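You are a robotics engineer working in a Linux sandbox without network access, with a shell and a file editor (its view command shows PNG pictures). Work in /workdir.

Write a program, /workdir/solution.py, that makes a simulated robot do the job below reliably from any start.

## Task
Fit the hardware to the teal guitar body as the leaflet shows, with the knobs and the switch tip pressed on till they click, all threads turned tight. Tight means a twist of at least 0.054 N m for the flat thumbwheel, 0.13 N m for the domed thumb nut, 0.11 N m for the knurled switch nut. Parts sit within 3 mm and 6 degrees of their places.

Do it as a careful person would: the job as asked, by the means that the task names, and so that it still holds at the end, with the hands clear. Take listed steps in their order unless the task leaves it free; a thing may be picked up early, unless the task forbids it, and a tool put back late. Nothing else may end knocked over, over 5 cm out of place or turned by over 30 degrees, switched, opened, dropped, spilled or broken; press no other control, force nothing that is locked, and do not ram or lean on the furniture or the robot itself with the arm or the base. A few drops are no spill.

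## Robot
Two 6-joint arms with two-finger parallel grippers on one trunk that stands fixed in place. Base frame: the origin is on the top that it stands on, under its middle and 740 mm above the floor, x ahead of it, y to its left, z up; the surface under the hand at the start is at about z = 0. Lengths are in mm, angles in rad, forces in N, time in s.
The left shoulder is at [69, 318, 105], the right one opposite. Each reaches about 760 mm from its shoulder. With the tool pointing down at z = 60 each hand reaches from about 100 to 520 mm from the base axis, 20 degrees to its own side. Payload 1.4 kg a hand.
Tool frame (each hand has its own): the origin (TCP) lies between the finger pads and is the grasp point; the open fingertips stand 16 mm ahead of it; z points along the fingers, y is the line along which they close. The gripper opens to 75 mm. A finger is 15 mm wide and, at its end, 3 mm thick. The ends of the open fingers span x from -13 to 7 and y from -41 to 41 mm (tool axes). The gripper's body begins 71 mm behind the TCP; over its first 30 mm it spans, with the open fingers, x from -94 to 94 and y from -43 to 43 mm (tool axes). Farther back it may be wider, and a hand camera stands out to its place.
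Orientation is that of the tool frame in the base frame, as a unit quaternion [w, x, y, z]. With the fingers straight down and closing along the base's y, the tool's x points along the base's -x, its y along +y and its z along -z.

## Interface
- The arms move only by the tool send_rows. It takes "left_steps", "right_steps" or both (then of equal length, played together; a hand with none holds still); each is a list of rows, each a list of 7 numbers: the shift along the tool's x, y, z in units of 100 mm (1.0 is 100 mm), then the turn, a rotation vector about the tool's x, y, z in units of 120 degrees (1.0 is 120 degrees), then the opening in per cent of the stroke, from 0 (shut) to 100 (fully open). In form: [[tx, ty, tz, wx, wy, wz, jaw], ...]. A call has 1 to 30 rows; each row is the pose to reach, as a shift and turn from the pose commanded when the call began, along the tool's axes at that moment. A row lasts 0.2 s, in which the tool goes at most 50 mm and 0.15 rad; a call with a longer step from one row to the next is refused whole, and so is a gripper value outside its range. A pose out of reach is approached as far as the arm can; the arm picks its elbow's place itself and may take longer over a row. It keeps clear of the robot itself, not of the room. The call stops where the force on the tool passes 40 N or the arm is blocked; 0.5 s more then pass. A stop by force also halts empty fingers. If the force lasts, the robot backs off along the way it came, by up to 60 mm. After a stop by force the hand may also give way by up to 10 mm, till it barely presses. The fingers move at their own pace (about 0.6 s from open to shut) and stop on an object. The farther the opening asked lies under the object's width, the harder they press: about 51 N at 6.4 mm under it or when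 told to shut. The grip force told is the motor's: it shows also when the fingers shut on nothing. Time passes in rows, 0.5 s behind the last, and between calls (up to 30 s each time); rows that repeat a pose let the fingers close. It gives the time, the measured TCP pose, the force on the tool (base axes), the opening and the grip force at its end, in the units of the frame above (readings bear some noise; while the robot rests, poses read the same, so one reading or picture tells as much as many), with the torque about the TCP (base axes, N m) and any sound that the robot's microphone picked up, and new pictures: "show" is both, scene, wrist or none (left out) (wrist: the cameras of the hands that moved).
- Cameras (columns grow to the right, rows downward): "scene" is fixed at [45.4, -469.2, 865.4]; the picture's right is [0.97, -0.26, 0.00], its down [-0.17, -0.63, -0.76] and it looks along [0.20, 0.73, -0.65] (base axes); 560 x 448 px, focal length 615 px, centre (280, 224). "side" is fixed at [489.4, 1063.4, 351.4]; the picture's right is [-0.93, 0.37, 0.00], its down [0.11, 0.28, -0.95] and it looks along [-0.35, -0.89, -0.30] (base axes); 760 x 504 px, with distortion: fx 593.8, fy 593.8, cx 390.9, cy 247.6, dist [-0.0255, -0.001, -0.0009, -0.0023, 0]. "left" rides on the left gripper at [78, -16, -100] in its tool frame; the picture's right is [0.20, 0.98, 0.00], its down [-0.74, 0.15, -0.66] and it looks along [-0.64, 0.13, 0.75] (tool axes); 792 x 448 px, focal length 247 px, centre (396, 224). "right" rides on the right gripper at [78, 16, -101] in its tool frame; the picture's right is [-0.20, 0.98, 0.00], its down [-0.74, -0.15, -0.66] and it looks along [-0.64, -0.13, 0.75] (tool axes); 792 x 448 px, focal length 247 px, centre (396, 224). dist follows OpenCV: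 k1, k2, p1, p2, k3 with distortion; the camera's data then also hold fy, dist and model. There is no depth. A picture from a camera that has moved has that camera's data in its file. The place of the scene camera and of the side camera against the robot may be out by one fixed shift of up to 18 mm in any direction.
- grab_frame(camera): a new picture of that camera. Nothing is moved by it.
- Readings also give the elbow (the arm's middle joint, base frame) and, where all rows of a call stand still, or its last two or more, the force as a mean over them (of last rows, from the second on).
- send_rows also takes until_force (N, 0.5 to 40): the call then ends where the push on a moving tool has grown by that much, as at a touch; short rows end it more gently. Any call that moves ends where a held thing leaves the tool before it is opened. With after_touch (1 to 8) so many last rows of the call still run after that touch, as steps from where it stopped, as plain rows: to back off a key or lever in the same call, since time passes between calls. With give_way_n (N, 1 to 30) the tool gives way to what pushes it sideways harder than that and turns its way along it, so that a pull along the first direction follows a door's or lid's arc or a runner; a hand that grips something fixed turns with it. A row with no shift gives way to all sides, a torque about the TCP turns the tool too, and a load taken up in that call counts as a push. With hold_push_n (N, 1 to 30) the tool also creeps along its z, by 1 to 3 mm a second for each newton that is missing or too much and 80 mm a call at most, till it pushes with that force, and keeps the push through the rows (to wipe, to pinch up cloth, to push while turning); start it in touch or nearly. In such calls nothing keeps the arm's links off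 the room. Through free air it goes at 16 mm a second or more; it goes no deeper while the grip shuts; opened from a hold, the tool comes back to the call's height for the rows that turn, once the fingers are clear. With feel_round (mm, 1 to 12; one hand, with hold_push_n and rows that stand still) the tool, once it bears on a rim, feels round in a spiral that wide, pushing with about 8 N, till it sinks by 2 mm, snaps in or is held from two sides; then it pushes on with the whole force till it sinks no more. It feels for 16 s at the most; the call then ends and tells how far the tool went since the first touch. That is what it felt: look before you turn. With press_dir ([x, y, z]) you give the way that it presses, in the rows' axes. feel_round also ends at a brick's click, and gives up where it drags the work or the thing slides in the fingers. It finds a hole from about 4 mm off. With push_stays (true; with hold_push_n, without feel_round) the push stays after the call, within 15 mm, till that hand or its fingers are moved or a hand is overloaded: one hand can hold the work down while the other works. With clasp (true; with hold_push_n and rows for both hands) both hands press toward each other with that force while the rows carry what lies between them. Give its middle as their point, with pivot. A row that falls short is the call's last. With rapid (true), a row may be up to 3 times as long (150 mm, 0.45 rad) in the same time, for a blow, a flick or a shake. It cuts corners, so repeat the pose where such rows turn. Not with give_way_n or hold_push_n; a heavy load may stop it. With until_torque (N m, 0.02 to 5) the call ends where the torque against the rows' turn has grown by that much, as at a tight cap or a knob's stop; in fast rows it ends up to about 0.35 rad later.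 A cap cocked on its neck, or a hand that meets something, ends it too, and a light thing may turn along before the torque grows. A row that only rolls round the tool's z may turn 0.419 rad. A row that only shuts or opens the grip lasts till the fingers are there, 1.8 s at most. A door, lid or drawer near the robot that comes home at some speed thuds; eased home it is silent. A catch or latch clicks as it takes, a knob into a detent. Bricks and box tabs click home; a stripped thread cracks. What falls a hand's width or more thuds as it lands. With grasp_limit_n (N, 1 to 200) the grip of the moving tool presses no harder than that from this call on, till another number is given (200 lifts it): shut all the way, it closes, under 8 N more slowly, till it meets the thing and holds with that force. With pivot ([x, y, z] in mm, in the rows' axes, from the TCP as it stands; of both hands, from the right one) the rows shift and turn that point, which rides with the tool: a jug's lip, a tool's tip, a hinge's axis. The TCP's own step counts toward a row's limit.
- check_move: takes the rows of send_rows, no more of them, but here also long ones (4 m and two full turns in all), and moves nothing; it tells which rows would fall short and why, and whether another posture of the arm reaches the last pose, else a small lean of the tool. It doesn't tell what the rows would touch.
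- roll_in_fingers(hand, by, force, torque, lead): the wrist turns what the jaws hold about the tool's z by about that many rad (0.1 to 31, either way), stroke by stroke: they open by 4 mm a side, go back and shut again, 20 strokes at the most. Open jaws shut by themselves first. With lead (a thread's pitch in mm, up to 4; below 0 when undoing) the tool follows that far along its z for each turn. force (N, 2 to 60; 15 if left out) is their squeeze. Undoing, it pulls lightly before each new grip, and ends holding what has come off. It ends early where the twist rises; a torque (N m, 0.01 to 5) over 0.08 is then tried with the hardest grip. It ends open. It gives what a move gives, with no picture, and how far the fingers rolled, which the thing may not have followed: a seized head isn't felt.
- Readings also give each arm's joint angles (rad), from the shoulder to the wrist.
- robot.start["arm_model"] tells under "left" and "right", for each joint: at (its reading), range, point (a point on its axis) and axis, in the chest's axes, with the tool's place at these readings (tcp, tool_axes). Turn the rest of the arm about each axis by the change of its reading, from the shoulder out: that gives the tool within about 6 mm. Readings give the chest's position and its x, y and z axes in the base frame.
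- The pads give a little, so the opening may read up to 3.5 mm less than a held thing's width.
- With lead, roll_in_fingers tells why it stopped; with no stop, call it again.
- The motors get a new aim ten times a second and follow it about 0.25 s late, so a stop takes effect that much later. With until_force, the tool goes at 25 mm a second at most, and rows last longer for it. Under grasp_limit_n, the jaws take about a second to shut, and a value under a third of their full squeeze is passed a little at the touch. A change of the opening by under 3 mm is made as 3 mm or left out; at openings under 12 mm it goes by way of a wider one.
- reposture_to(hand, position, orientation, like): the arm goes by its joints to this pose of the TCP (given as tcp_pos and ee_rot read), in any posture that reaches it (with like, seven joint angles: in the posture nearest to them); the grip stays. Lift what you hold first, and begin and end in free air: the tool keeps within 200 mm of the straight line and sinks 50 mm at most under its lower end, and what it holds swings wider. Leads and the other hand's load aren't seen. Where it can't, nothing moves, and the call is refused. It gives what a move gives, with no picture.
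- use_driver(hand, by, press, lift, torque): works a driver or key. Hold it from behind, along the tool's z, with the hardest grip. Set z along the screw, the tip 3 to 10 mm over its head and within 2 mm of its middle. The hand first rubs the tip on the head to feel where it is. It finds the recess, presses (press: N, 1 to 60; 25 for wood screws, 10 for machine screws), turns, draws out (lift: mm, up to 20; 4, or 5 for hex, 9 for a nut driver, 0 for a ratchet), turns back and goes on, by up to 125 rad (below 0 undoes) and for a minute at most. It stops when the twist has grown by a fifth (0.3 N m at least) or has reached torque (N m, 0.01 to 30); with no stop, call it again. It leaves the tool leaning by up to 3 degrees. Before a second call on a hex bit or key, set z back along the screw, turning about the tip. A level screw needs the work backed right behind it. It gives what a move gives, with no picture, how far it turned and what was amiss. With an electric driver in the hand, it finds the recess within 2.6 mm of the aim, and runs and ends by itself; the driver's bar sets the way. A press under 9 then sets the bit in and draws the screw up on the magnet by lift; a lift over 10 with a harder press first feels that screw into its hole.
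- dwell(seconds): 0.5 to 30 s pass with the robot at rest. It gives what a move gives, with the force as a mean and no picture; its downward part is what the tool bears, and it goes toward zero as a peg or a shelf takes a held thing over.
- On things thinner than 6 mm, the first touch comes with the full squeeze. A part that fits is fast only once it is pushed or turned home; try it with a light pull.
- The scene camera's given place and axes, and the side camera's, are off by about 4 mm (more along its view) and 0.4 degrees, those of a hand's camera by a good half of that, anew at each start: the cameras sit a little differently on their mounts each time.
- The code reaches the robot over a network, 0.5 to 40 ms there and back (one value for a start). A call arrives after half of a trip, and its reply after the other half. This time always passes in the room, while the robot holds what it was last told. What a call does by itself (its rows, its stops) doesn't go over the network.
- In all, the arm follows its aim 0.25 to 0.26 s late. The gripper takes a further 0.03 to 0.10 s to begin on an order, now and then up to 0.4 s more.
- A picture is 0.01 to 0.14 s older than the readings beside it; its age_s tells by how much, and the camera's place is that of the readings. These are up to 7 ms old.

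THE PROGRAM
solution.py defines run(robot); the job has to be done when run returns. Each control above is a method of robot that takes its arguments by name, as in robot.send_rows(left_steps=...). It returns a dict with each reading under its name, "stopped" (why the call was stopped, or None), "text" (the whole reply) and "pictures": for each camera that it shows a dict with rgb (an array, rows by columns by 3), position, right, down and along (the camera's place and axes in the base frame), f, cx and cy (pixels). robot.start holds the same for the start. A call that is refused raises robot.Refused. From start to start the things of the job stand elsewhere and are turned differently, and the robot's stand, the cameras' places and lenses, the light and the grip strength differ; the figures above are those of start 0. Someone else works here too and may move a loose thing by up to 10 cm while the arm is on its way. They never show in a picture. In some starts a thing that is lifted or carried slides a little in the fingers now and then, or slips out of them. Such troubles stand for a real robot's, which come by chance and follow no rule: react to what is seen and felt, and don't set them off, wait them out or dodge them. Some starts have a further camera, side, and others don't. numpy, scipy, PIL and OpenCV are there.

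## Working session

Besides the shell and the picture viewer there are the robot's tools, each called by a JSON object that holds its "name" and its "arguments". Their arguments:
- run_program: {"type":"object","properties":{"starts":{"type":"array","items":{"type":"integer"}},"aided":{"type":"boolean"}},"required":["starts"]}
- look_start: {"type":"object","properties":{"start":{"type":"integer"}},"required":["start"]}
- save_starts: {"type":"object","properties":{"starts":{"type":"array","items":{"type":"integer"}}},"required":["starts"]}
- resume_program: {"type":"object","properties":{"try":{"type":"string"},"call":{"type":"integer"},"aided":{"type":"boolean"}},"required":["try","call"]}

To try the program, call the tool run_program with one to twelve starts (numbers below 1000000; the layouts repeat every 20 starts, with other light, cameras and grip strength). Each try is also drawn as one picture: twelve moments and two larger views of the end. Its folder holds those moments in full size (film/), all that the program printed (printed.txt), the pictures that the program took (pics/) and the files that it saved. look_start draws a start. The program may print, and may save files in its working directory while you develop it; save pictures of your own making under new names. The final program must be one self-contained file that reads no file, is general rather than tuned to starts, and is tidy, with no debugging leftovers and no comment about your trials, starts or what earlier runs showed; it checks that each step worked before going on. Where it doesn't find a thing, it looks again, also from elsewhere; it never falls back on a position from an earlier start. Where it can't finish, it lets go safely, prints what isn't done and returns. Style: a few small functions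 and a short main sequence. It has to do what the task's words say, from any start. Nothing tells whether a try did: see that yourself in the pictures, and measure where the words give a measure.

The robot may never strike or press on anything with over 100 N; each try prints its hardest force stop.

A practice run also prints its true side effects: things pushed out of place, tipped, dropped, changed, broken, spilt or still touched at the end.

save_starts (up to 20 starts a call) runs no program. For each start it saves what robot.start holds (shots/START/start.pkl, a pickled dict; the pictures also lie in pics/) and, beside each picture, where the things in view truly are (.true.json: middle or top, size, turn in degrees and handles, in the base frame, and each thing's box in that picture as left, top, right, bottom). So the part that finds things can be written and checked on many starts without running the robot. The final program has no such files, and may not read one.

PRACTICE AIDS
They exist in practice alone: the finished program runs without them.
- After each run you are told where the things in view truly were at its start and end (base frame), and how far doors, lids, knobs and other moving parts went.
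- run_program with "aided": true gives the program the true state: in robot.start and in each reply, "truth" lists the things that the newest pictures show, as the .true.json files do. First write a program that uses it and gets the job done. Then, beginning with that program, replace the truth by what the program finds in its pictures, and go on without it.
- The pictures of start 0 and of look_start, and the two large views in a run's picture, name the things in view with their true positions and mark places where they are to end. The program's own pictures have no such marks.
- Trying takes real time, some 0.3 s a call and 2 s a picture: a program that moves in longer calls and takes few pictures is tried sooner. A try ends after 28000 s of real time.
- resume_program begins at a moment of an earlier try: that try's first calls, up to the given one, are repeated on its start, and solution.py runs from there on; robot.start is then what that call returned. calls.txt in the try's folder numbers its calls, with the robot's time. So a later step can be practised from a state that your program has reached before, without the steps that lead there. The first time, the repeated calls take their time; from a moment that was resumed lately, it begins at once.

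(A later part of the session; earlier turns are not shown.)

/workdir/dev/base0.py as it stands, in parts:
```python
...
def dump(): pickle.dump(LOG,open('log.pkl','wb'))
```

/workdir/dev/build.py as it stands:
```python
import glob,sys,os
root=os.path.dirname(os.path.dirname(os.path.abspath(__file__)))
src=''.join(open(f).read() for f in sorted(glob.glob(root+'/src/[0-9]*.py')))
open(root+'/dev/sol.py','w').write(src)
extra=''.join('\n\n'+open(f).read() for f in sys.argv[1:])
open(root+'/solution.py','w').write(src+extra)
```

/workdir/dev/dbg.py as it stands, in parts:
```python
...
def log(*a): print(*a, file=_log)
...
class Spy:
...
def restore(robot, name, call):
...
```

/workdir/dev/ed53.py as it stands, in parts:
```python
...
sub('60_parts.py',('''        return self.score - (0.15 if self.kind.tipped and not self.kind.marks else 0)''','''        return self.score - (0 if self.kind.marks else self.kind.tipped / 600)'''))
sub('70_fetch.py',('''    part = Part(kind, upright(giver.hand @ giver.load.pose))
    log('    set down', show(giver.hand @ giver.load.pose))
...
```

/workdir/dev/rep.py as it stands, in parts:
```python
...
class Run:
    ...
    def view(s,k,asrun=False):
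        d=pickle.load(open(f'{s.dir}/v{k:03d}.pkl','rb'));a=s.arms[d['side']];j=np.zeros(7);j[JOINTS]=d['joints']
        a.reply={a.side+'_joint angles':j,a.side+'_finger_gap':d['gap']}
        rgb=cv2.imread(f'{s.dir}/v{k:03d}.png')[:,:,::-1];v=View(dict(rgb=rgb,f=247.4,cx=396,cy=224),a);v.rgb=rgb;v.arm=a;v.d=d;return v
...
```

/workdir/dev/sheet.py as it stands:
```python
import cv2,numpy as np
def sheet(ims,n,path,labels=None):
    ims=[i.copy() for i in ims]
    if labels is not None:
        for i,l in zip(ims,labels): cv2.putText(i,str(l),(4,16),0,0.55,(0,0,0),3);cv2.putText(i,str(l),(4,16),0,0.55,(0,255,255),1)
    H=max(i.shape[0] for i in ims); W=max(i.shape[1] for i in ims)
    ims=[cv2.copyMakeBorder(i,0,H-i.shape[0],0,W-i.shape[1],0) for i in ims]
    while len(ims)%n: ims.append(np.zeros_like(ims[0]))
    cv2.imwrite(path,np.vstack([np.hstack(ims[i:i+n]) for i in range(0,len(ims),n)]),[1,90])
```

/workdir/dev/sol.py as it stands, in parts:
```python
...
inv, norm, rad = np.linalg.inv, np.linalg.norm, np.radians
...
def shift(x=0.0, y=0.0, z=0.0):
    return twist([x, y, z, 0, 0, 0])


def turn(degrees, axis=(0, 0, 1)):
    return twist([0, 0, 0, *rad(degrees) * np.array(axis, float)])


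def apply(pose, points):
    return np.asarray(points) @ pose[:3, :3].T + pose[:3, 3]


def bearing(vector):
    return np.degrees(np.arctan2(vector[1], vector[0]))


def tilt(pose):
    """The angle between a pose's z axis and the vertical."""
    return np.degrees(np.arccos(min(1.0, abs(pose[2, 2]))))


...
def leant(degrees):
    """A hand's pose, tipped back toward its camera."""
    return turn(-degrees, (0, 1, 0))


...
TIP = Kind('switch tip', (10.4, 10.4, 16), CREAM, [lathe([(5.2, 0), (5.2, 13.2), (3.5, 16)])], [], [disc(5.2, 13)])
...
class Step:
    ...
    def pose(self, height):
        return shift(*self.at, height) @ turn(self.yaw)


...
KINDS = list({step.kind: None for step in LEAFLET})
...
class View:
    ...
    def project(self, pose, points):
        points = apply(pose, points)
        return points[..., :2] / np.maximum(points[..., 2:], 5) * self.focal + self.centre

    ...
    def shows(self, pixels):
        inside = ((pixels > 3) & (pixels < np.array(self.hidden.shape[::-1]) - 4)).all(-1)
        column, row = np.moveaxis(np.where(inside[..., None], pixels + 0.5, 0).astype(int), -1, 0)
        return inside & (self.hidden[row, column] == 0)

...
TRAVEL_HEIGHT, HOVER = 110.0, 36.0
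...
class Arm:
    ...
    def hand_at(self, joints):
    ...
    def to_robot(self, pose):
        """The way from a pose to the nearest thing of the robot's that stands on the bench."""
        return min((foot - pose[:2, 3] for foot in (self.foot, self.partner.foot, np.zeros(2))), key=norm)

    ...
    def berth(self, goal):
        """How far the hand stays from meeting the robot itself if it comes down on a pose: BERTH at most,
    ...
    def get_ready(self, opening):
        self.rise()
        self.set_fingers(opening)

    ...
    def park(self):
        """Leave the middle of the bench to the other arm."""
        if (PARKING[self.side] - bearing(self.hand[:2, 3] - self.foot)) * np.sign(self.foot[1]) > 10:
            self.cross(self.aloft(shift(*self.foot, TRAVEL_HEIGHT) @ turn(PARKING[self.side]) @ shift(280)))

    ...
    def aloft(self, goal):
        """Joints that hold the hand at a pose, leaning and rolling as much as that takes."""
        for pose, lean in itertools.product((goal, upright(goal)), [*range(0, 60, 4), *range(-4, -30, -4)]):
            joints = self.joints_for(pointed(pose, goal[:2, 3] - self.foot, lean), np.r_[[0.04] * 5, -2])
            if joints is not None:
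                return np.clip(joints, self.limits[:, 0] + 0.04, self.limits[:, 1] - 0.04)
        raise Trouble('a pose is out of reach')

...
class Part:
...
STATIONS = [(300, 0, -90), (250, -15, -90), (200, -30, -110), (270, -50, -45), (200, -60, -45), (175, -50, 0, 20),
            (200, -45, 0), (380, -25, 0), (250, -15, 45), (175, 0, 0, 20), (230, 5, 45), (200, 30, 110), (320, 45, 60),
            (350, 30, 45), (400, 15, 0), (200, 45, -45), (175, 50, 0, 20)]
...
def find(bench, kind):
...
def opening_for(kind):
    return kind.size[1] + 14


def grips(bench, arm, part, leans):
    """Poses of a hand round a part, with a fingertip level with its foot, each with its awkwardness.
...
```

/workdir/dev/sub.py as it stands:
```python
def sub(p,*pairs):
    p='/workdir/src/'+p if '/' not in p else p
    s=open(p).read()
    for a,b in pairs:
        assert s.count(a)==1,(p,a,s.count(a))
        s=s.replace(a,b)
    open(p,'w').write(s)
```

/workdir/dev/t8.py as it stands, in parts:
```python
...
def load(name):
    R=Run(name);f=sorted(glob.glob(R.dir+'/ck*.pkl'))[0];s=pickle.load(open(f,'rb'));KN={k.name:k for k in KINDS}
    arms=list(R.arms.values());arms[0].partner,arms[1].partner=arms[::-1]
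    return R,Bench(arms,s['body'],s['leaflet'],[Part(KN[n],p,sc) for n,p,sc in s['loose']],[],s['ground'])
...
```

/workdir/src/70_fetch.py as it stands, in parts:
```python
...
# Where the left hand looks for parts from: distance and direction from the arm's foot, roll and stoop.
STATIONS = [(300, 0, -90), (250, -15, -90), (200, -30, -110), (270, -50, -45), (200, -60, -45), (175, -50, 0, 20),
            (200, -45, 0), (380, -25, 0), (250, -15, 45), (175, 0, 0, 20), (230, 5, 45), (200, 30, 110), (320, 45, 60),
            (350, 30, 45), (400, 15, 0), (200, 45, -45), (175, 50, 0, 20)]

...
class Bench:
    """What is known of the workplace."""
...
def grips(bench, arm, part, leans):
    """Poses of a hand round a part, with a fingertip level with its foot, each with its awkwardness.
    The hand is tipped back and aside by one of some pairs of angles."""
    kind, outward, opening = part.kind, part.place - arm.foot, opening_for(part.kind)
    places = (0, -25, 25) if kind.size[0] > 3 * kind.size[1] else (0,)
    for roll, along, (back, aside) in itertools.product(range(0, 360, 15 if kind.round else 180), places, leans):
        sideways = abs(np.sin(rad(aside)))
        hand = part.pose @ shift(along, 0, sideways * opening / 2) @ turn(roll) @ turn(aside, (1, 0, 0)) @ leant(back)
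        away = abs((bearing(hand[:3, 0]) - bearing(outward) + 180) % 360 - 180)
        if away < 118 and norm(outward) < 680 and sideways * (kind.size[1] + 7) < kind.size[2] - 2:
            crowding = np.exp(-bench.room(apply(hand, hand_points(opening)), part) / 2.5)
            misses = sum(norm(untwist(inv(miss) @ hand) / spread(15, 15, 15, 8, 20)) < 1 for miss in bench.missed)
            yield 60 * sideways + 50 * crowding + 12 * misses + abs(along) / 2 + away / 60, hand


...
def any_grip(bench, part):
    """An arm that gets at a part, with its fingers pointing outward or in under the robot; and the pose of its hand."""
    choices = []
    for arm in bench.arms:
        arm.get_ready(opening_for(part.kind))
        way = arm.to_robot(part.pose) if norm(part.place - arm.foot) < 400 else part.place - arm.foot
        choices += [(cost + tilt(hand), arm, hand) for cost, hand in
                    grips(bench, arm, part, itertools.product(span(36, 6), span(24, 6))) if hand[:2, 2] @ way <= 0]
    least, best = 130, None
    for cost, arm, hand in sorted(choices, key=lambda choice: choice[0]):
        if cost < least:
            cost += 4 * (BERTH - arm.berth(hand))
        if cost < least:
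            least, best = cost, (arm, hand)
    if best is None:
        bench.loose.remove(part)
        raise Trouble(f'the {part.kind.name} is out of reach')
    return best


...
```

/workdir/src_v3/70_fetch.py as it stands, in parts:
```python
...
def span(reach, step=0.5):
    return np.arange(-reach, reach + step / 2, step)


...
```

View /workdir/view/a.jpg

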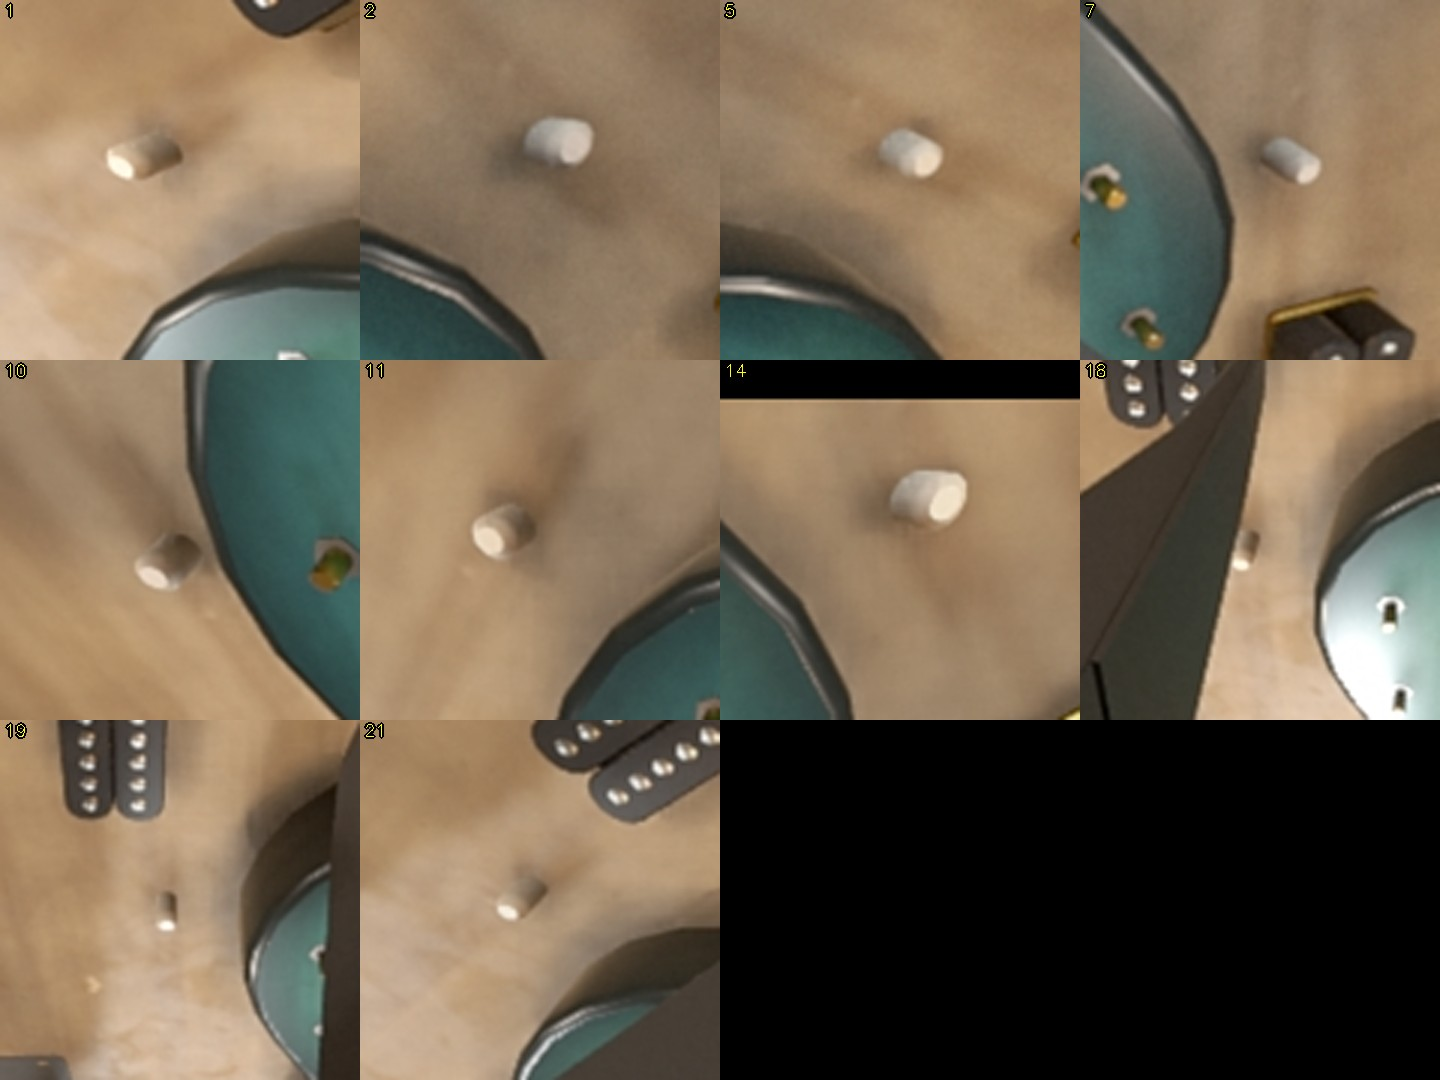

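```bash
cd /workdir/dev; cat > cover4.py <<'P'
from rep import *
import matplotlib
P
cat > cover4.py <<'P'
from rep import *
pts={}
for f in sorted(glob.glob('../runs/0[45]*/log.txt')):
    s=int(f.split('start')[1].split('/')[0]);txt=open(f).read().split('CHECKPOINT')[0]
    L=[(m[1],float(m[2]),float(m[3]),float(m[4])) for m in re.finditer(r'^([a-z ]+) \[ *(\S+) +(\S+) .*\] ([\d.]+)$',txt,re.M)]
    if len(L)>10: pts.setdefault(s%20,[]).append((s,L))
for l in sorted(pts):
    for s,L in pts[l]:
        t=[(round(x),round(y),round(sc,2)) for n,x,y,sc in L if n=='switch tip'];nn=[(round(x),round(y),round(sc,2)) for n,x,y,sc in L if n=='switch nut']
        print(l,s,len(L),'tip',t,'nut',nn)
pickle.dump(pts,open('/tmp/pts.pkl','wb'))
P
python3 cover4.py
```

```text
0 100 19 tip [(160, 204, 0.89)] nut [(390, 428, 0.98)]
0 100 19 tip [(158, 202, 0.95)] nut [(389, 427, 0.98)]
0 100 19 tip [(160, 202, 0.95)] nut [(382, 420, 0.97)]
0 100 19 tip [(159, 203, 0.9)] nut [(388, 426, 0.98)]
0 200 20 tip [(158, 204, 0.97)] nut [(383, 421, 0.97), (269, 360, 0.74)]
1 201 19 tip [(179, 181, 0.88)] nut [(368, 338, 0.98)]
2 202 21 tip [(148, 72, 0.76)] nut [(439, 206, 0.97), (310, 316, 0.7)]
2 222 20 tip [(146, 74, 0.78)] nut [(436, 207, 0.97)]
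3 203 20 tip [(206, 251, 0.92)] nut [(397, 397, 0.97), (129, 172, 0.74)]
4 104 19 tip [(160, 134, 0.9)] nut [(421, 298, 0.97)]
4 104 20 tip [(161, 135, 0.91)] nut [(419, 301, 0.98), (126, 161, 0.63)]
4 104 21 tip [(161, 134, 0.87)] nut [(422, 299, 0.98), (126, 160, 0.63)]
4 204 19 tip [(161, 133, 0.9)] nut [(420, 298, 0.97)]
5 105 20 tip [(230, 215, 0.96)] nut [(384, 388, 0.98), (221, 498, 0.84)]
5 105 20 tip [(230, 214, 0.95)] nut [(374, 386, 0.97)]
5 105 18 tip [(229, 215, 0.94)] nut [(381, 388, 0.98)]
5 205 19 tip [(228, 214, 0.94)] nut [(371, 384, 0.97)]
6 206 18 tip [(233, 119, 0.87)] nut [(392, 212, 0.98)]
7 207 20 tip [(190, 103, 0.81)] nut [(388, 222, 0.98), (329, 282, 0.8)]
7 227 21 tip [(190, 95, 0.73)] nut [(395, 218, 0.97), (108, 17, 0.65)]
8 208 20 tip [(287, 261, 0.96)] nut [(369, 407, 0.98)]
8 228 19 tip [(287, 261, 0.94)] nut [(368, 407, 0.97), (298, 546, 0.81)]
9 209 22 tip [(164, 22, 0.74)] nut [(342, 182, 0.97), (294, 357, 0.83), (360, 235, 0.63)]
10 210 19 tip [(159, 279, 0.95)] nut [(383, 404, 0.98)]
11 211 19 tip [(124, 168, 0.81)] nut [(385, 415, 0.98)]
11 231 21 tip [(125, 169, 0.87)] nut [(383, 414, 0.98), (312, 530, 0.83), (176, 374, 0.69)]
12 112 19 tip [] nut [(289, 137, 0.97), (144, -5, 0.65)]
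12 112 20 tip [] nut [(287, 140, 0.97), (144, -3, 0.67)]
12 112 21 tip [] nut [(283, 143, 0.97), (338, 354, 0.87), (143, -1, 0.67)]
12 212 21 tip [] nut [(283, 143, 0.98), (143, 0, 0.67), (742, 247, 0.62)]
13 73 19 tip [(107, 195, 0.86)] nut [(403, 421, 0.98)]
13 133 19 tip [(109, 191, 0.82)] nut [(402, 422, 0.97)]
13 133 19 tip [(108, 194, 0.91)] nut [(405, 419, 0.97)]
13 213 19 tip [(108, 194, 0.83)] nut [(405, 420, 0.98)]
14 214 22 tip [(80, -28, 0.69)] nut [(398, 209, 0.97), (114, 20, 0.63)]
15 215 19 tip [(100, 237, 0.94)] nut [(373, 505, 0.97), (173, 426, 0.64)]
16 116 19 tip [(158, 140, 0.95)] nut [(392, 409, 0.97), (266, 514, 0.82)]
16 116 19 tip [(161, 139, 0.95)] nut [(398, 410, 0.97), (234, 372, 0.73)]
16 216 19 tip [(160, 138, 0.94)] nut [(399, 410, 0.98), (252, 364, 0.7)]
17 217 22 tip [(147, -37, 0.74)] nut [(400, 246, 0.98)]
18 218 22 tip [(119, -11, 0.76)] nut [(387, 217, 0.98), (305, 355, 0.82), (118, 60, 0.65)]
19 219 19 tip [(185, 298, 0.85)] nut [(392, 521, 0.98)]
```

```bash
cd /workdir/dev; cat > cover5.py <<'P'
from rep import *
R=Run('050_start212');arm=R.arms['left']
for k in (10,11,14,18,19,20,21):
    v=R.view(k);h=v.d['hand'];o=h[:2,3]-arm.foot;print(k,h[:3,3].round(),'r %.0f out %.0f roll %.0f'%(norm(o),bearing(o),bearing(h[:3,0])-bearing(o)),v.camera[:3,3].round())
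v=R.view(20)
G=np.array([(x,y,8) for x in range(60,581,20) for y in range(-140,581,20)],float)
def cover(radius,out,roll,stoop=0):
    place = shift(*arm.foot, TRAVEL_HEIGHT + 10 - stoop) @ turn(out) @ shift(radius)
    try: hand=arm.hand_at(arm.aloft(place @ turn(roll) @ leant(-stoop)))
    except Trouble: return np.full(len(G),999.)
    cam=hand@arm.mount;P=apply(inv(cam),G);px=v.project(inv(cam),G)
    ok=np.all([v.shows(px+d) for d in([0,0],[14,0],[-14,0],[0,14],[0,-14])],axis=0)&(P[:,2]>30)
    ahead = min(150, cam[2, 3] * np.tan(rad(tilt(cam))) - 50)
    area = shift(*cam[:2, 3]) @ turn(bearing(cam[:3, 2])) @ shift(ahead);L=abs(apply(inv(area),G))
    return np.where(ok&(L[:,0]<150)&(L[:,1]<270),norm(P,axis=1),999)
def table(C):
    D=np.sort(C,axis=0)[1].reshape(27,-1)
    print('    ',*['%3d'%y for y in range(-140,581,40)])
    for x,row in list(zip(range(60,581,20),D))[::2]: print('%3d:'%x,*['%3d'%d for d in row[::2]])
C=[cover(*s) for s in STATIONS];table(C)
want=(G[:,0]<230)&(G[:,1]<80)&(G[:,1]>-110)&(norm(G[:,:2],axis=1)>80)
cands=[(r,o,ro,st) for r in(280,320,360,400) for o in range(-75,-45,5) for ro in range(-90,50,22) for st in (0,20) if 60+r*np.cos(rad(o))>175]
CC={c:cover(*c) for c in cands}
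for _ in range(2):
    def cost(c):
        D=np.sort(C+[CC[c]],axis=0)[:2,want];return (np.minimum(D,400)**3).mean()
    b=sorted(cands,key=cost);print(b[:5]);C.append(CC[b[0]])
table(C)
P
python3 cover5.py
```

```text
10 [331. -73. 121.] r 461 out -54 roll -51 [317.  29. 222.]
11 [263. -22. 117.] r 380 out -58 roll 0 [200.  46. 231.]
14 [ 282. -102.  117.] r 459 out -61 roll 95 [ 213. -141.  226.]
18 [232.  96. 120.] r 267 out -50 roll -46 [224. 175. 237.]
19 [160. 125. 119.] r 201 out -60 roll -45 [165. 204. 237.]
20 [171. 166. 100.] r 174 out -50 roll 0 [139. 182. 237.]
21 [202. 159. 120.] r 200 out -45 roll 0 [136. 203. 238.]
     -140 -100 -60 -20  20  60 100 140 180 220 260 300 340 380 420 460 500 540 580
 60: 999 999 356 328 302 280 273 260 253 362 341 337 334 325 343 347 350 358 369
100: 999 999 350 321 295 272 253 247 239 296 313 309 303 303 284 306 321 329 342
140: 999 999 352 322 296 270 253 237 230 245 242 257 243 234 231 238 295 304 366
180: 999 382 351 322 296 272 246 236 232 235 240 245 236 240 236 238 250 269 343
220: 999 999 999 999 350 271 255 244 242 238 237 236 243 244 250 250 256 273 292
260: 999 999 999 999 354 287 269 256 244 234 230 234 242 249 250 253 268 288 308
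300: 999 363 334 348 333 303 281 243 244 239 235 239 251 267 237 245 258 290 316
340: 999 432 392 366 338 279 262 253 250 250 246 242 261 289 298 252 252 271 294
380: 999 438 411 376 315 294 280 271 267 258 251 244 310 315 231 242 252 271 295
420: 999 999 433 357 332 315 301 293 288 272 263 256 244 241 238 248 265 277 300
460: 999 999 402 380 361 346 327 319 306 291 281 268 259 256 252 259 276 297 322
500: 999 999 999 999 420 366 355 346 319 298 301 287 279 277 270 277 999 999 336
540: 999 999 999 999 999 414 385 370 353 340 323 311 303 382 293 299 312 999 999
580: 999 999 999 999 999 999 999 410 383 364 349 337 386 999 320 325 336 999 999
[(360, -70, 20, 20), (360, -70, -2, 20), (360, -70, 42, 20), (360, -65, -2, 20), (400, -70, -24, 20)]
[(360, -70, 20, 20), (360, -70, -2, 20), (360, -65, -2, 20), (360, -70, 42, 20), (400, -70, -24, 20)]
     -140 -100 -60 -20  20  60 100 140 180 220 260 300 340 380 420 460 500 540 580
 60: 275 255 240 328 302 280 273 260 253 362 341 337 334 325 343 347 350 358 369
100: 266 246 231 221 295 272 253 247 239 296 313 309 303 303 284 306 321 329 342
140: 264 243 227 218 216 270 253 237 230 245 242 257 243 234 231 238 295 304 366
180: 999 247 231 222 220 225 246 236 232 235 240 245 236 240 236 238 250 269 343
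220: 276 257 242 233 231 236 248 244 242 238 237 236 243 244 250 250 256 273 292
260: 291 272 258 999 248 253 264 256 244 234 230 234 242 249 250 253 268 288 308
300: 310 292 334 348 270 274 281 243 244 239 235 239 251 267 237 245 258 290 316
340: 999 432 392 366 296 279 262 253 250 250 246 242 261 289 298 252 252 271 294
380: 999 438 411 376 315 294 280 271 267 258 251 244 310 315 231 242 252 271 295
420: 999 999 433 357 332 315 301 293 288 272 263 256 244 241 238 248 265 277 300
460: 999 999 402 380 361 346 327 319 306 291 281 268 259 256 252 259 276 297 322
500: 999 999 999 999 420 366 355 346 319 298 301 287 279 277 270 277 999 999 336
540: 999 999 999 999 999 414 385 370 353 340 323 311 303 382 293 299 312 999 999
580: 999 999 999 999 999 999 999 410 383 364 349 337 386 999 320 325 336 999 999
```

```bash
cd /workdir/dev; cat > /tmp/ed2.py <<'P'
from sub import sub
sub('70_fetch.py',
 ('''STATIONS = [(300, 0, -90), (250, -15, -90), (200, -30, -110), (270, -50, -45), (200, -60, -45), (175, -50, 0, 20),
            (200, -45, 0), (380, -25, 0), (250, -15, 45), (175, 0, 0, 20), (230, 5, 45), (200, 30, 110), (320, 45, 60),
            (350, 30, 45), (400, 15, 0), (200, 45, -45), (175, 50, 0, 20)]''',
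'''STATIONS = [(300, 0, -90), (250, -15, -90), (200, -30, -110), (270, -50, -45), (360, -70, -15, 20), (360, -70, 30, 20),
            (200, -60, -45), (175, -50, 0, 20), (200, -45, 0), (380, -25, 0), (250, -15, 45), (175, 0, 0, 20),
            (230, 5, 45), (200, 30, 110), (320, 45, 60), (350, 30, 45), (400, 15, 0), (200, 45, -45), (175, 50, 0, 20)]'''))
P
PYTHONPATH=. python3 /tmp/ed2.py; python3 build.py dbg.py e_mech.py > /dev/null; python3 - <<'P'
from rep import *
R=Run('050_start213');s=pickle.load(open(R.dir+'/ck0713.pkl','rb'));KN={k.name:k for k in KINDS}
P=lambda parts:[Part(KN[n],p,sc) for n,p,sc in parts]
arms=list(R.arms.values());arms[0].partner,arms[1].partner=arms[::-1]
b=Bench(arms,s['body'],s['leaflet'],P(s['loose']),P(s['fitted']),s['ground'])
for p in b.loose:print(p.kind.name,p.pose[:3,3].round(),round(p.score,2))
print(arms[0].foot)
out=pickle.load(open('/tmp/ag.pkl','rb'))
for o in out:
    if o[5]>=0: print(o[:4],round(o[4]),o[5])
P
bash sm.sh 050_start213 | grep "switch tip" | cut -c1-700
```

```text
orange knob [193. 317.  -0.] 0.98
orange knob [269. 417.   0.] 0.98
black knob [341. 497.  -0.] 0.96
domed nut [292. 506.   0.] 0.89
black knob [457. 506.  -0.] 0.94
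domed nut [337. 357.   0.] 0.84
switch tip [108. 194.  -0.] 0.83
tailpiece [168. 604.   0.] 0.66
[ 60.  299.9]
('left', np.float64(-48.0), np.float64(-24.0), 46) 5479 8.0
('left', np.float64(-48.0), np.float64(-24.0), 61) 109386 12.0
('left', np.float64(-48.0), np.float64(-12.0), 46) 5507 12.0
('left', np.float64(-48.0), np.float64(0.0), 46) 5534 12.0
('left', np.float64(-36.0), np.float64(-36.0), 31) 65294 4.0
('left', np.float64(-36.0), np.float64(-24.0), 31) 64463 4.0
('left', np.float64(-36.0), np.float64(-24.0), 46) 4876 4.0
('left', np.float64(-36.0), np.float64(-12.0), 31) 63548 4.0
('left', np.float64(-36.0), np.float64(-12.0), 46) 4859 8.0
('left', np.float64(-36.0), np.float64(0.0), 31) 62594 12.0
('left', np.float64(-36.0), np.float64(0.0), 46) 4849 8.0
('left', np.float64(-36.0), np.float64(0.0), 16) 13584 8.0
('left', np.float64(-36.0), np.float64(12.0), 31) 59251 8.0
('left', np.float64(-36.0), np.float64(12.0), 16) 4434 8.0
('left', np.float64(-24.0), np.float64(0.0), 31) 245 8.0
('left', np.float64(-24.0), np.float64(12.0), 31) 72 4.0
('left', np.float64(-12.0), np.float64(36.0), 31) 74 4.0
('right', np.float64(-48.0), np.float64(0.0), -104) 5535 12.0
475:713 11 switch tip r0 [480 the switch tip is out of reach] r0 [502 the switch tip is out of reach] r0 v189 dropped [] [505 the switch tip is no longer where it was] r0 [521 the switch tip is out of reach] r0 v212 dropped [] [524 the switch tip is no longer where it was] r0 [544 the switch tip is out of reach] r0 moved15,10 v235 dropped [] [549 a pose is out of reach] r0 v241 dropped [] [553 the switch tip is no longer where it was] r0 . . AT(0.1 0.8 24.4) snap sits 0.67@15.7 
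```

```bash
cd /workdir/dev; cat > e_ag.py <<'P'
def run(robot):
    raw = robot; robot = Spy(robot)
    bench, k = restore(robot, '050_start213', 713)
    part = find(bench, TIP)
    texts = []
    cm = raw.check_move
    class R2(Spy):
        def check_move(s, **k):
            r = cm(**k); texts.append(r['text']); return r
    for a in bench.arms: a.robot = R2(raw)
    out = []
    arm = bench.arms[0]
    arm.get_ready(opening_for(TIP)); arm.partner.park()
    way = arm.to_robot(part.pose)
    base = part.pose.copy()
    for extra in (0, 3.75, 7.5, 11.25):
        part.pose = base @ turn(extra)
        for back, aside in itertools.product(np.arange(-36, 1, 3), np.arange(-6, 49, 6)):
            for cost, hand in grips(bench, arm, part, [(back, aside)]):
                roll = (bearing((hand @ inv(turn(aside, (1, 0, 0)) @ leant(back)))[:3, 0]) - bearing(part.place - arm.foot) + 180) % 360 - 180
                if not 5 < roll < 65 or cost + tilt(hand) > 200: continue
                n = len(texts); b = arm.berth(hand)
                out.append((back, aside, round(roll), cost + tilt(hand), b, hand[:2, 2] @ way, texts[-1] if len(texts) > n else 'ik'))
    pickle.dump(out, open('/tmp/ag2.pkl', 'wb'))
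P
python3 build.py dbg.py e_ag.py
```

```text
(no output)
```

{"name": "resume_program", "arguments": {"try": "050_start213", "call": 713}}

```text
start 213: the program ran to its end; ended at 983 s after 1079 calls; force stops 0; side effects: none; picture: runs/052_start213/film.png
truly, at the start (base frame, mm): open black pickup middle [148.0, 227.0, 13.0], turned 12.0 degrees; cream pickup ring middle [377.0, 322.0, 4.0], turned -11.0 degrees; covered gold pickup middle [261.0, 321.0, 13.0], turned 0.0 degrees; cream pickup ring middle [474.0, 318.0, 4.0], turned -1.0 degrees; saddle bridge middle [476.0, 449.0, 7.0], turned -19.0 degrees; tailpiece middle [591.0, 473.0, 7.0], turned 10.0 degrees; jack plate middle [369.0, 520.0, 9.0], turned -85.0 degrees; cream switch washer middle [301.0, 425.0, 2.0], turned -92.0 degrees; flat thumbwheel middle [147.0, 397.0, 3.0], turned -101.0 degrees; domed thumb nut middle [261.0, 511.0, 7.0], turned -60.0 degrees; flat thumbwheel middle [178.0, 471.0, 3.0], turned -75.0 degrees; domed thumb nut middle [313.0, 367.0, 7.0], turned -75.0 degrees; black knob middle [423.0, 522.0, 8.0], turned -119.0 degrees; black knob middle [310.0, 503.0, 8.0], turned -104.0 degrees; orange knob middle [171.0, 319.0, 8.0], turned -87.0 degrees; orange knob middle [240.0, 419.0, 8.0], turned -100.0 degrees
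truly, at the end (base frame, mm): open black pickup middle [344.0, -11.0, 42.0], turned -90.0 degrees; cream pickup ring middle [344.0, 65.0, 47.0], turned -89.0 degrees; covered gold pickup middle [344.0, 66.0, 42.0], turned -90.0 degrees; cream pickup ring middle [343.0, -11.0, 47.0], turned 90.0 degrees; saddle bridge middle [344.0, 112.0, 58.0], turned -90.0 degrees; tailpiece middle [344.0, 154.0, 50.0], turned 90.0 degrees; jack plate middle [266.0, 33.0, 40.0], turned 89.0 degrees; cream switch washer middle [416.0, -24.0, 45.0], turned -52.0 degrees; flat thumbwheel middle [307.0, 111.0, 48.0], turned 60.0 degrees; domed thumb nut middle [261.0, 511.0, 7.0], turned -60.0 degrees; flat thumbwheel middle [381.0, 111.0, 48.0], turned 120.0 degrees; domed thumb nut middle [313.0, 367.0, 7.0], turned -75.0 degrees; black knob middle [423.0, 522.0, 8.0], turned -119.0 degrees; black knob middle [310.0, 503.0, 8.0], turned -104.0 degrees; orange knob middle [171.0, 319.0, 8.0], turned -87.0 degrees; orange knob middle [240.0, 419.0, 8.0], turned -100.0 degrees
```

```bash
cd /workdir/dev; awk '/CHECKPOINT/{exit} /^[a-z]/{print}' ../runs/050_start213/log.txt | cut -c1-70; python3 - <<'P'
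import pickle,numpy as np
out=pickle.load(open('/tmp/ag2.pkl','rb'));print(len(out))
ok=[o for o in out if o[4]>=0]
for o in sorted(ok,key=lambda o:o[3]+4*(12-o[4]))[:60]: print(*[round(float(x),1) for x in o[:6]],end=' | ')
print(len(ok))
import collections,re
print(collections.Counter(re.sub(r'[\d.]+','#',o[6])[:260] for o in out).most_common(6))
P
```

```text
body [354.83  51.54  44.13   0.     0.    -2.49]
orange knob [193.19 316.58  -0.18   0.     0.    12.2 ] 0.975179072043
orange knob [268.53 417.05   0.22   0.     0.   -34.97] 0.977654374683
gold pickup [282.31 313.08  -1.01   0.     0.    86.81] 0.954710778504
thumbwheel [170.32 396.26  -0.15   0.     0.    61.48] 0.9613128807771
thumbwheel [204.92 472.05   0.03   0.     0.    13.94] 0.9622946971985
switch nut [404.62 419.86  -0.02   0.     0.    61.58] 0.9755868153071
black knob [340.69 497.43  -0.11   0.     0.    13.93] 0.9561854862281
ring [399.28 308.83  -0.82   0.     0.    76.84] 0.9608024933895193
washer [328.84 415.2    0.42   0.     0.    82.38] 0.9733272194891662
bridge [ 504.7   430.68   -0.19    0.      0.   -111.92] 0.97424150357
ring [498.   297.79  -1.56   0.     0.    86.09] 0.9046407654112721
domed nut [291.5  506.06   0.19   0.     0.   152.1 ] 0.89048521557496
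tailpiece [619.97 449.48  -0.22   0.     0.    95.59] 0.94418716122146
black knob [457.39 506.49  -0.05   0.     0.    25.53] 0.9410045862067
black pickup [166.35 223.78   1.28   0.     0.    99.67] 0.87522336345
jack plate [400.07 508.49   0.46   0.     0.    89.97] 0.8856179139494
domed nut [336.79 357.33   0.08   0.     0.    61.58] 0.84054932570621
switch tip [107.71 194.05  -0.04   0.     0.   -34.97] 0.8274228537292
tailpiece [167.59 604.12   0.24   0.     0.   176.87] 0.66134750536707
1461
-21.0 6.0 31.0 35.0 4.0 -41.5 | -24.0 24.0 23.0 59.3 8.0 -60.4 | -21.0 18.0 27.0 47.9 4.0 -52.3 | -21.0 30.0 23.0 66.7 8.0 -59.6 | -24.0 18.0 23.0 51.4 4.0 -56.3 | -24.0 12.0 27.0 52.3 4.0 -52.1 | -24.0 30.0 20.0 68.4 8.0 -62.2 | -24.0 30.0 23.0 68.7 8.0 -64.3 | -24.0 18.0 27.0 53.5 4.0 -57.0 | -27.0 24.0 23.0 70.0 8.0 -65.0 | -18.0 24.0 27.0 54.8 4.0 -52.4 | -21.0 24.0 23.0 56.5 4.0 -55.6 | -21.0 24.0 27.0 56.9 4.0 -57.1 | -30.0 24.0 20.0 75.5 8.0 -68.4 | -18.0 36.0 23.0 75.5 8.0 -58.6 | -24.0 24.0 27.0 60.1 4.0 -61.7 | -9.0 30.0 31.0 61.8 4.0 -44.9 | -12.0 30.0 27.0 62.7 4.0 -47.3 | -12.0 30.0 31.0 62.7 4.0 -49.8 | -15.0 30.0 27.0 63.8 4.0 -52.2 | -15.0 30.0 31.0 63.9 4.0 -54.5 | -27.0 18.0 23.0 81.0 8.0 -61.1 | -27.0 18.0 27.0 81.1 8.0 -61.5 | -18.0 30.0 27.0 65.2 4.0 -57.0 | -18.0 30.0 31.0 65.3 4.0 -59.1 | -21.0 30.0 27.0 66.8 4.0 -61.7 | -21.0 30.0 31.0 67.7 4.0 -63.5 | -24.0 30.0 27.0 68.8 4.0 -66.2 | -27.0 24.0 27.0 70.1 4.0 -66.1 | -6.0 36.0 31.0 72.3 4.0 -45.1 | -6.0 36.0 35.0 72.3 4.0 -48.5 | -24.0 12.0 31.0 72.4 4.0 -51.9 | -24.0 30.0 31.0 72.4 4.0 -67.7 | -9.0 36.0 23.0 72.7 4.0 -43.3 | -24.0 6.0 27.0 72.7 4.0 -47.1 | -9.0 36.0 27.0 72.8 4.0 -46.8 | -9.0 36.0 31.0 72.8 4.0 -50.1 | -9.0 36.0 35.0 72.9 4.0 -53.2 | -12.0 36.0 27.0 73.5 4.0 -51.8 | -12.0 36.0 31.0 73.6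 4.0 -54.9 | -12.0 36.0 35.0 73.7 4.0 -57.7 | -15.0 36.0 20.0 74.3 4.0 -50.3 | -15.0 36.0 23.0 74.4 4.0 -53.6 | -15.0 36.0 27.0 74.5 4.0 -56.7 | -15.0 36.0 31.0 74.5 4.0 -59.5 | -18.0 36.0 16.0 75.4 4.0 -52.2 | -18.0 36.0 20.0 75.5 4.0 -55.5 | -21.0 36.0 16.0 76.7 4.0 -57.4 | 0.0 42.0 27.0 82.6 4.0 -35.3 | -3.0 42.0 23.0 82.7 4.0 -36.2 | 0.0 42.0 31.0 82.7 4.0 -39.7 | -3.0 42.0 27.0 82.7 4.0 -40.7 | -6.0 42.0 20.0 82.9 4.0 -37.2 | -6.0 42.0 23.0 83.0 4.0 -41.7 | -9.0 42.0 20.0 83.4 4.0 -42.8 | -12.0 42.0 16.0 83.9 4.0 -43.9 | -3.0 36.0 35.0 72.0 0.0 -43.6 | -27.0 24.0 31.0 92.7 4.0 -66.8 | -24.0 6.0 31.0 108.8 8.0 -46.2 | -30.0 24.0 23.0 143.0 8.0 -69.5 | 65
[("left hand would fall short: row #, #, #, #, #, # (row #: the arm would meet the robot's body; short by # mm and # rad; no clear posture reaches the last pose from here)", 536), ("left hand would fall short: row #, #, #, #, # (row #: the arm would meet the robot's body; short by # mm and # rad; no clear posture reaches the last pose from here)", 391), ('ik', 384), ("left hand would fall short: row #, #, # (row #: the arm would meet the robot's body; short by # mm and # rad; no clear posture reaches the last pose from here)", 78), ("left hand would fall short: row #, # (row #: the arm would meet the robot's body; short by # mm and # rad; no clear posture reaches the last pose from here)", 56), ("left hand would fall short: row # (row #: the arm would meet the robot's body; short by # mm and # rad; no clear posture reaches the last pose from here)", 13)]
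```

```bash
cd /workdir/dev; cat > /tmp/ed3.py <<'P'
from sub import sub
sub('70_fetch.py',
 ('''        sideways = abs(np.sin(rad(aside)))
''','''        roll += back + aside if kind.round else 0   # so that neighbouring leans try rolls in between
        sideways = abs(np.sin(rad(aside)))
'''),
 ("itertools.product(span(36, 6), span(24, 6))","itertools.product(span(36, 6), span(30, 6))"))
P
PYTHONPATH=. python3 /tmp/ed3.py; python3 build.py dbg.py e_mech.py; cat e_mech.py | head -5; python3 -m pyflakes ../solution.py 2>/dev/null | head
```

```text
_run = run
def run(robot):
    try: _run(Spy(robot))
    except Exception: log(traceback.format_exc()); print('CRASH')
```

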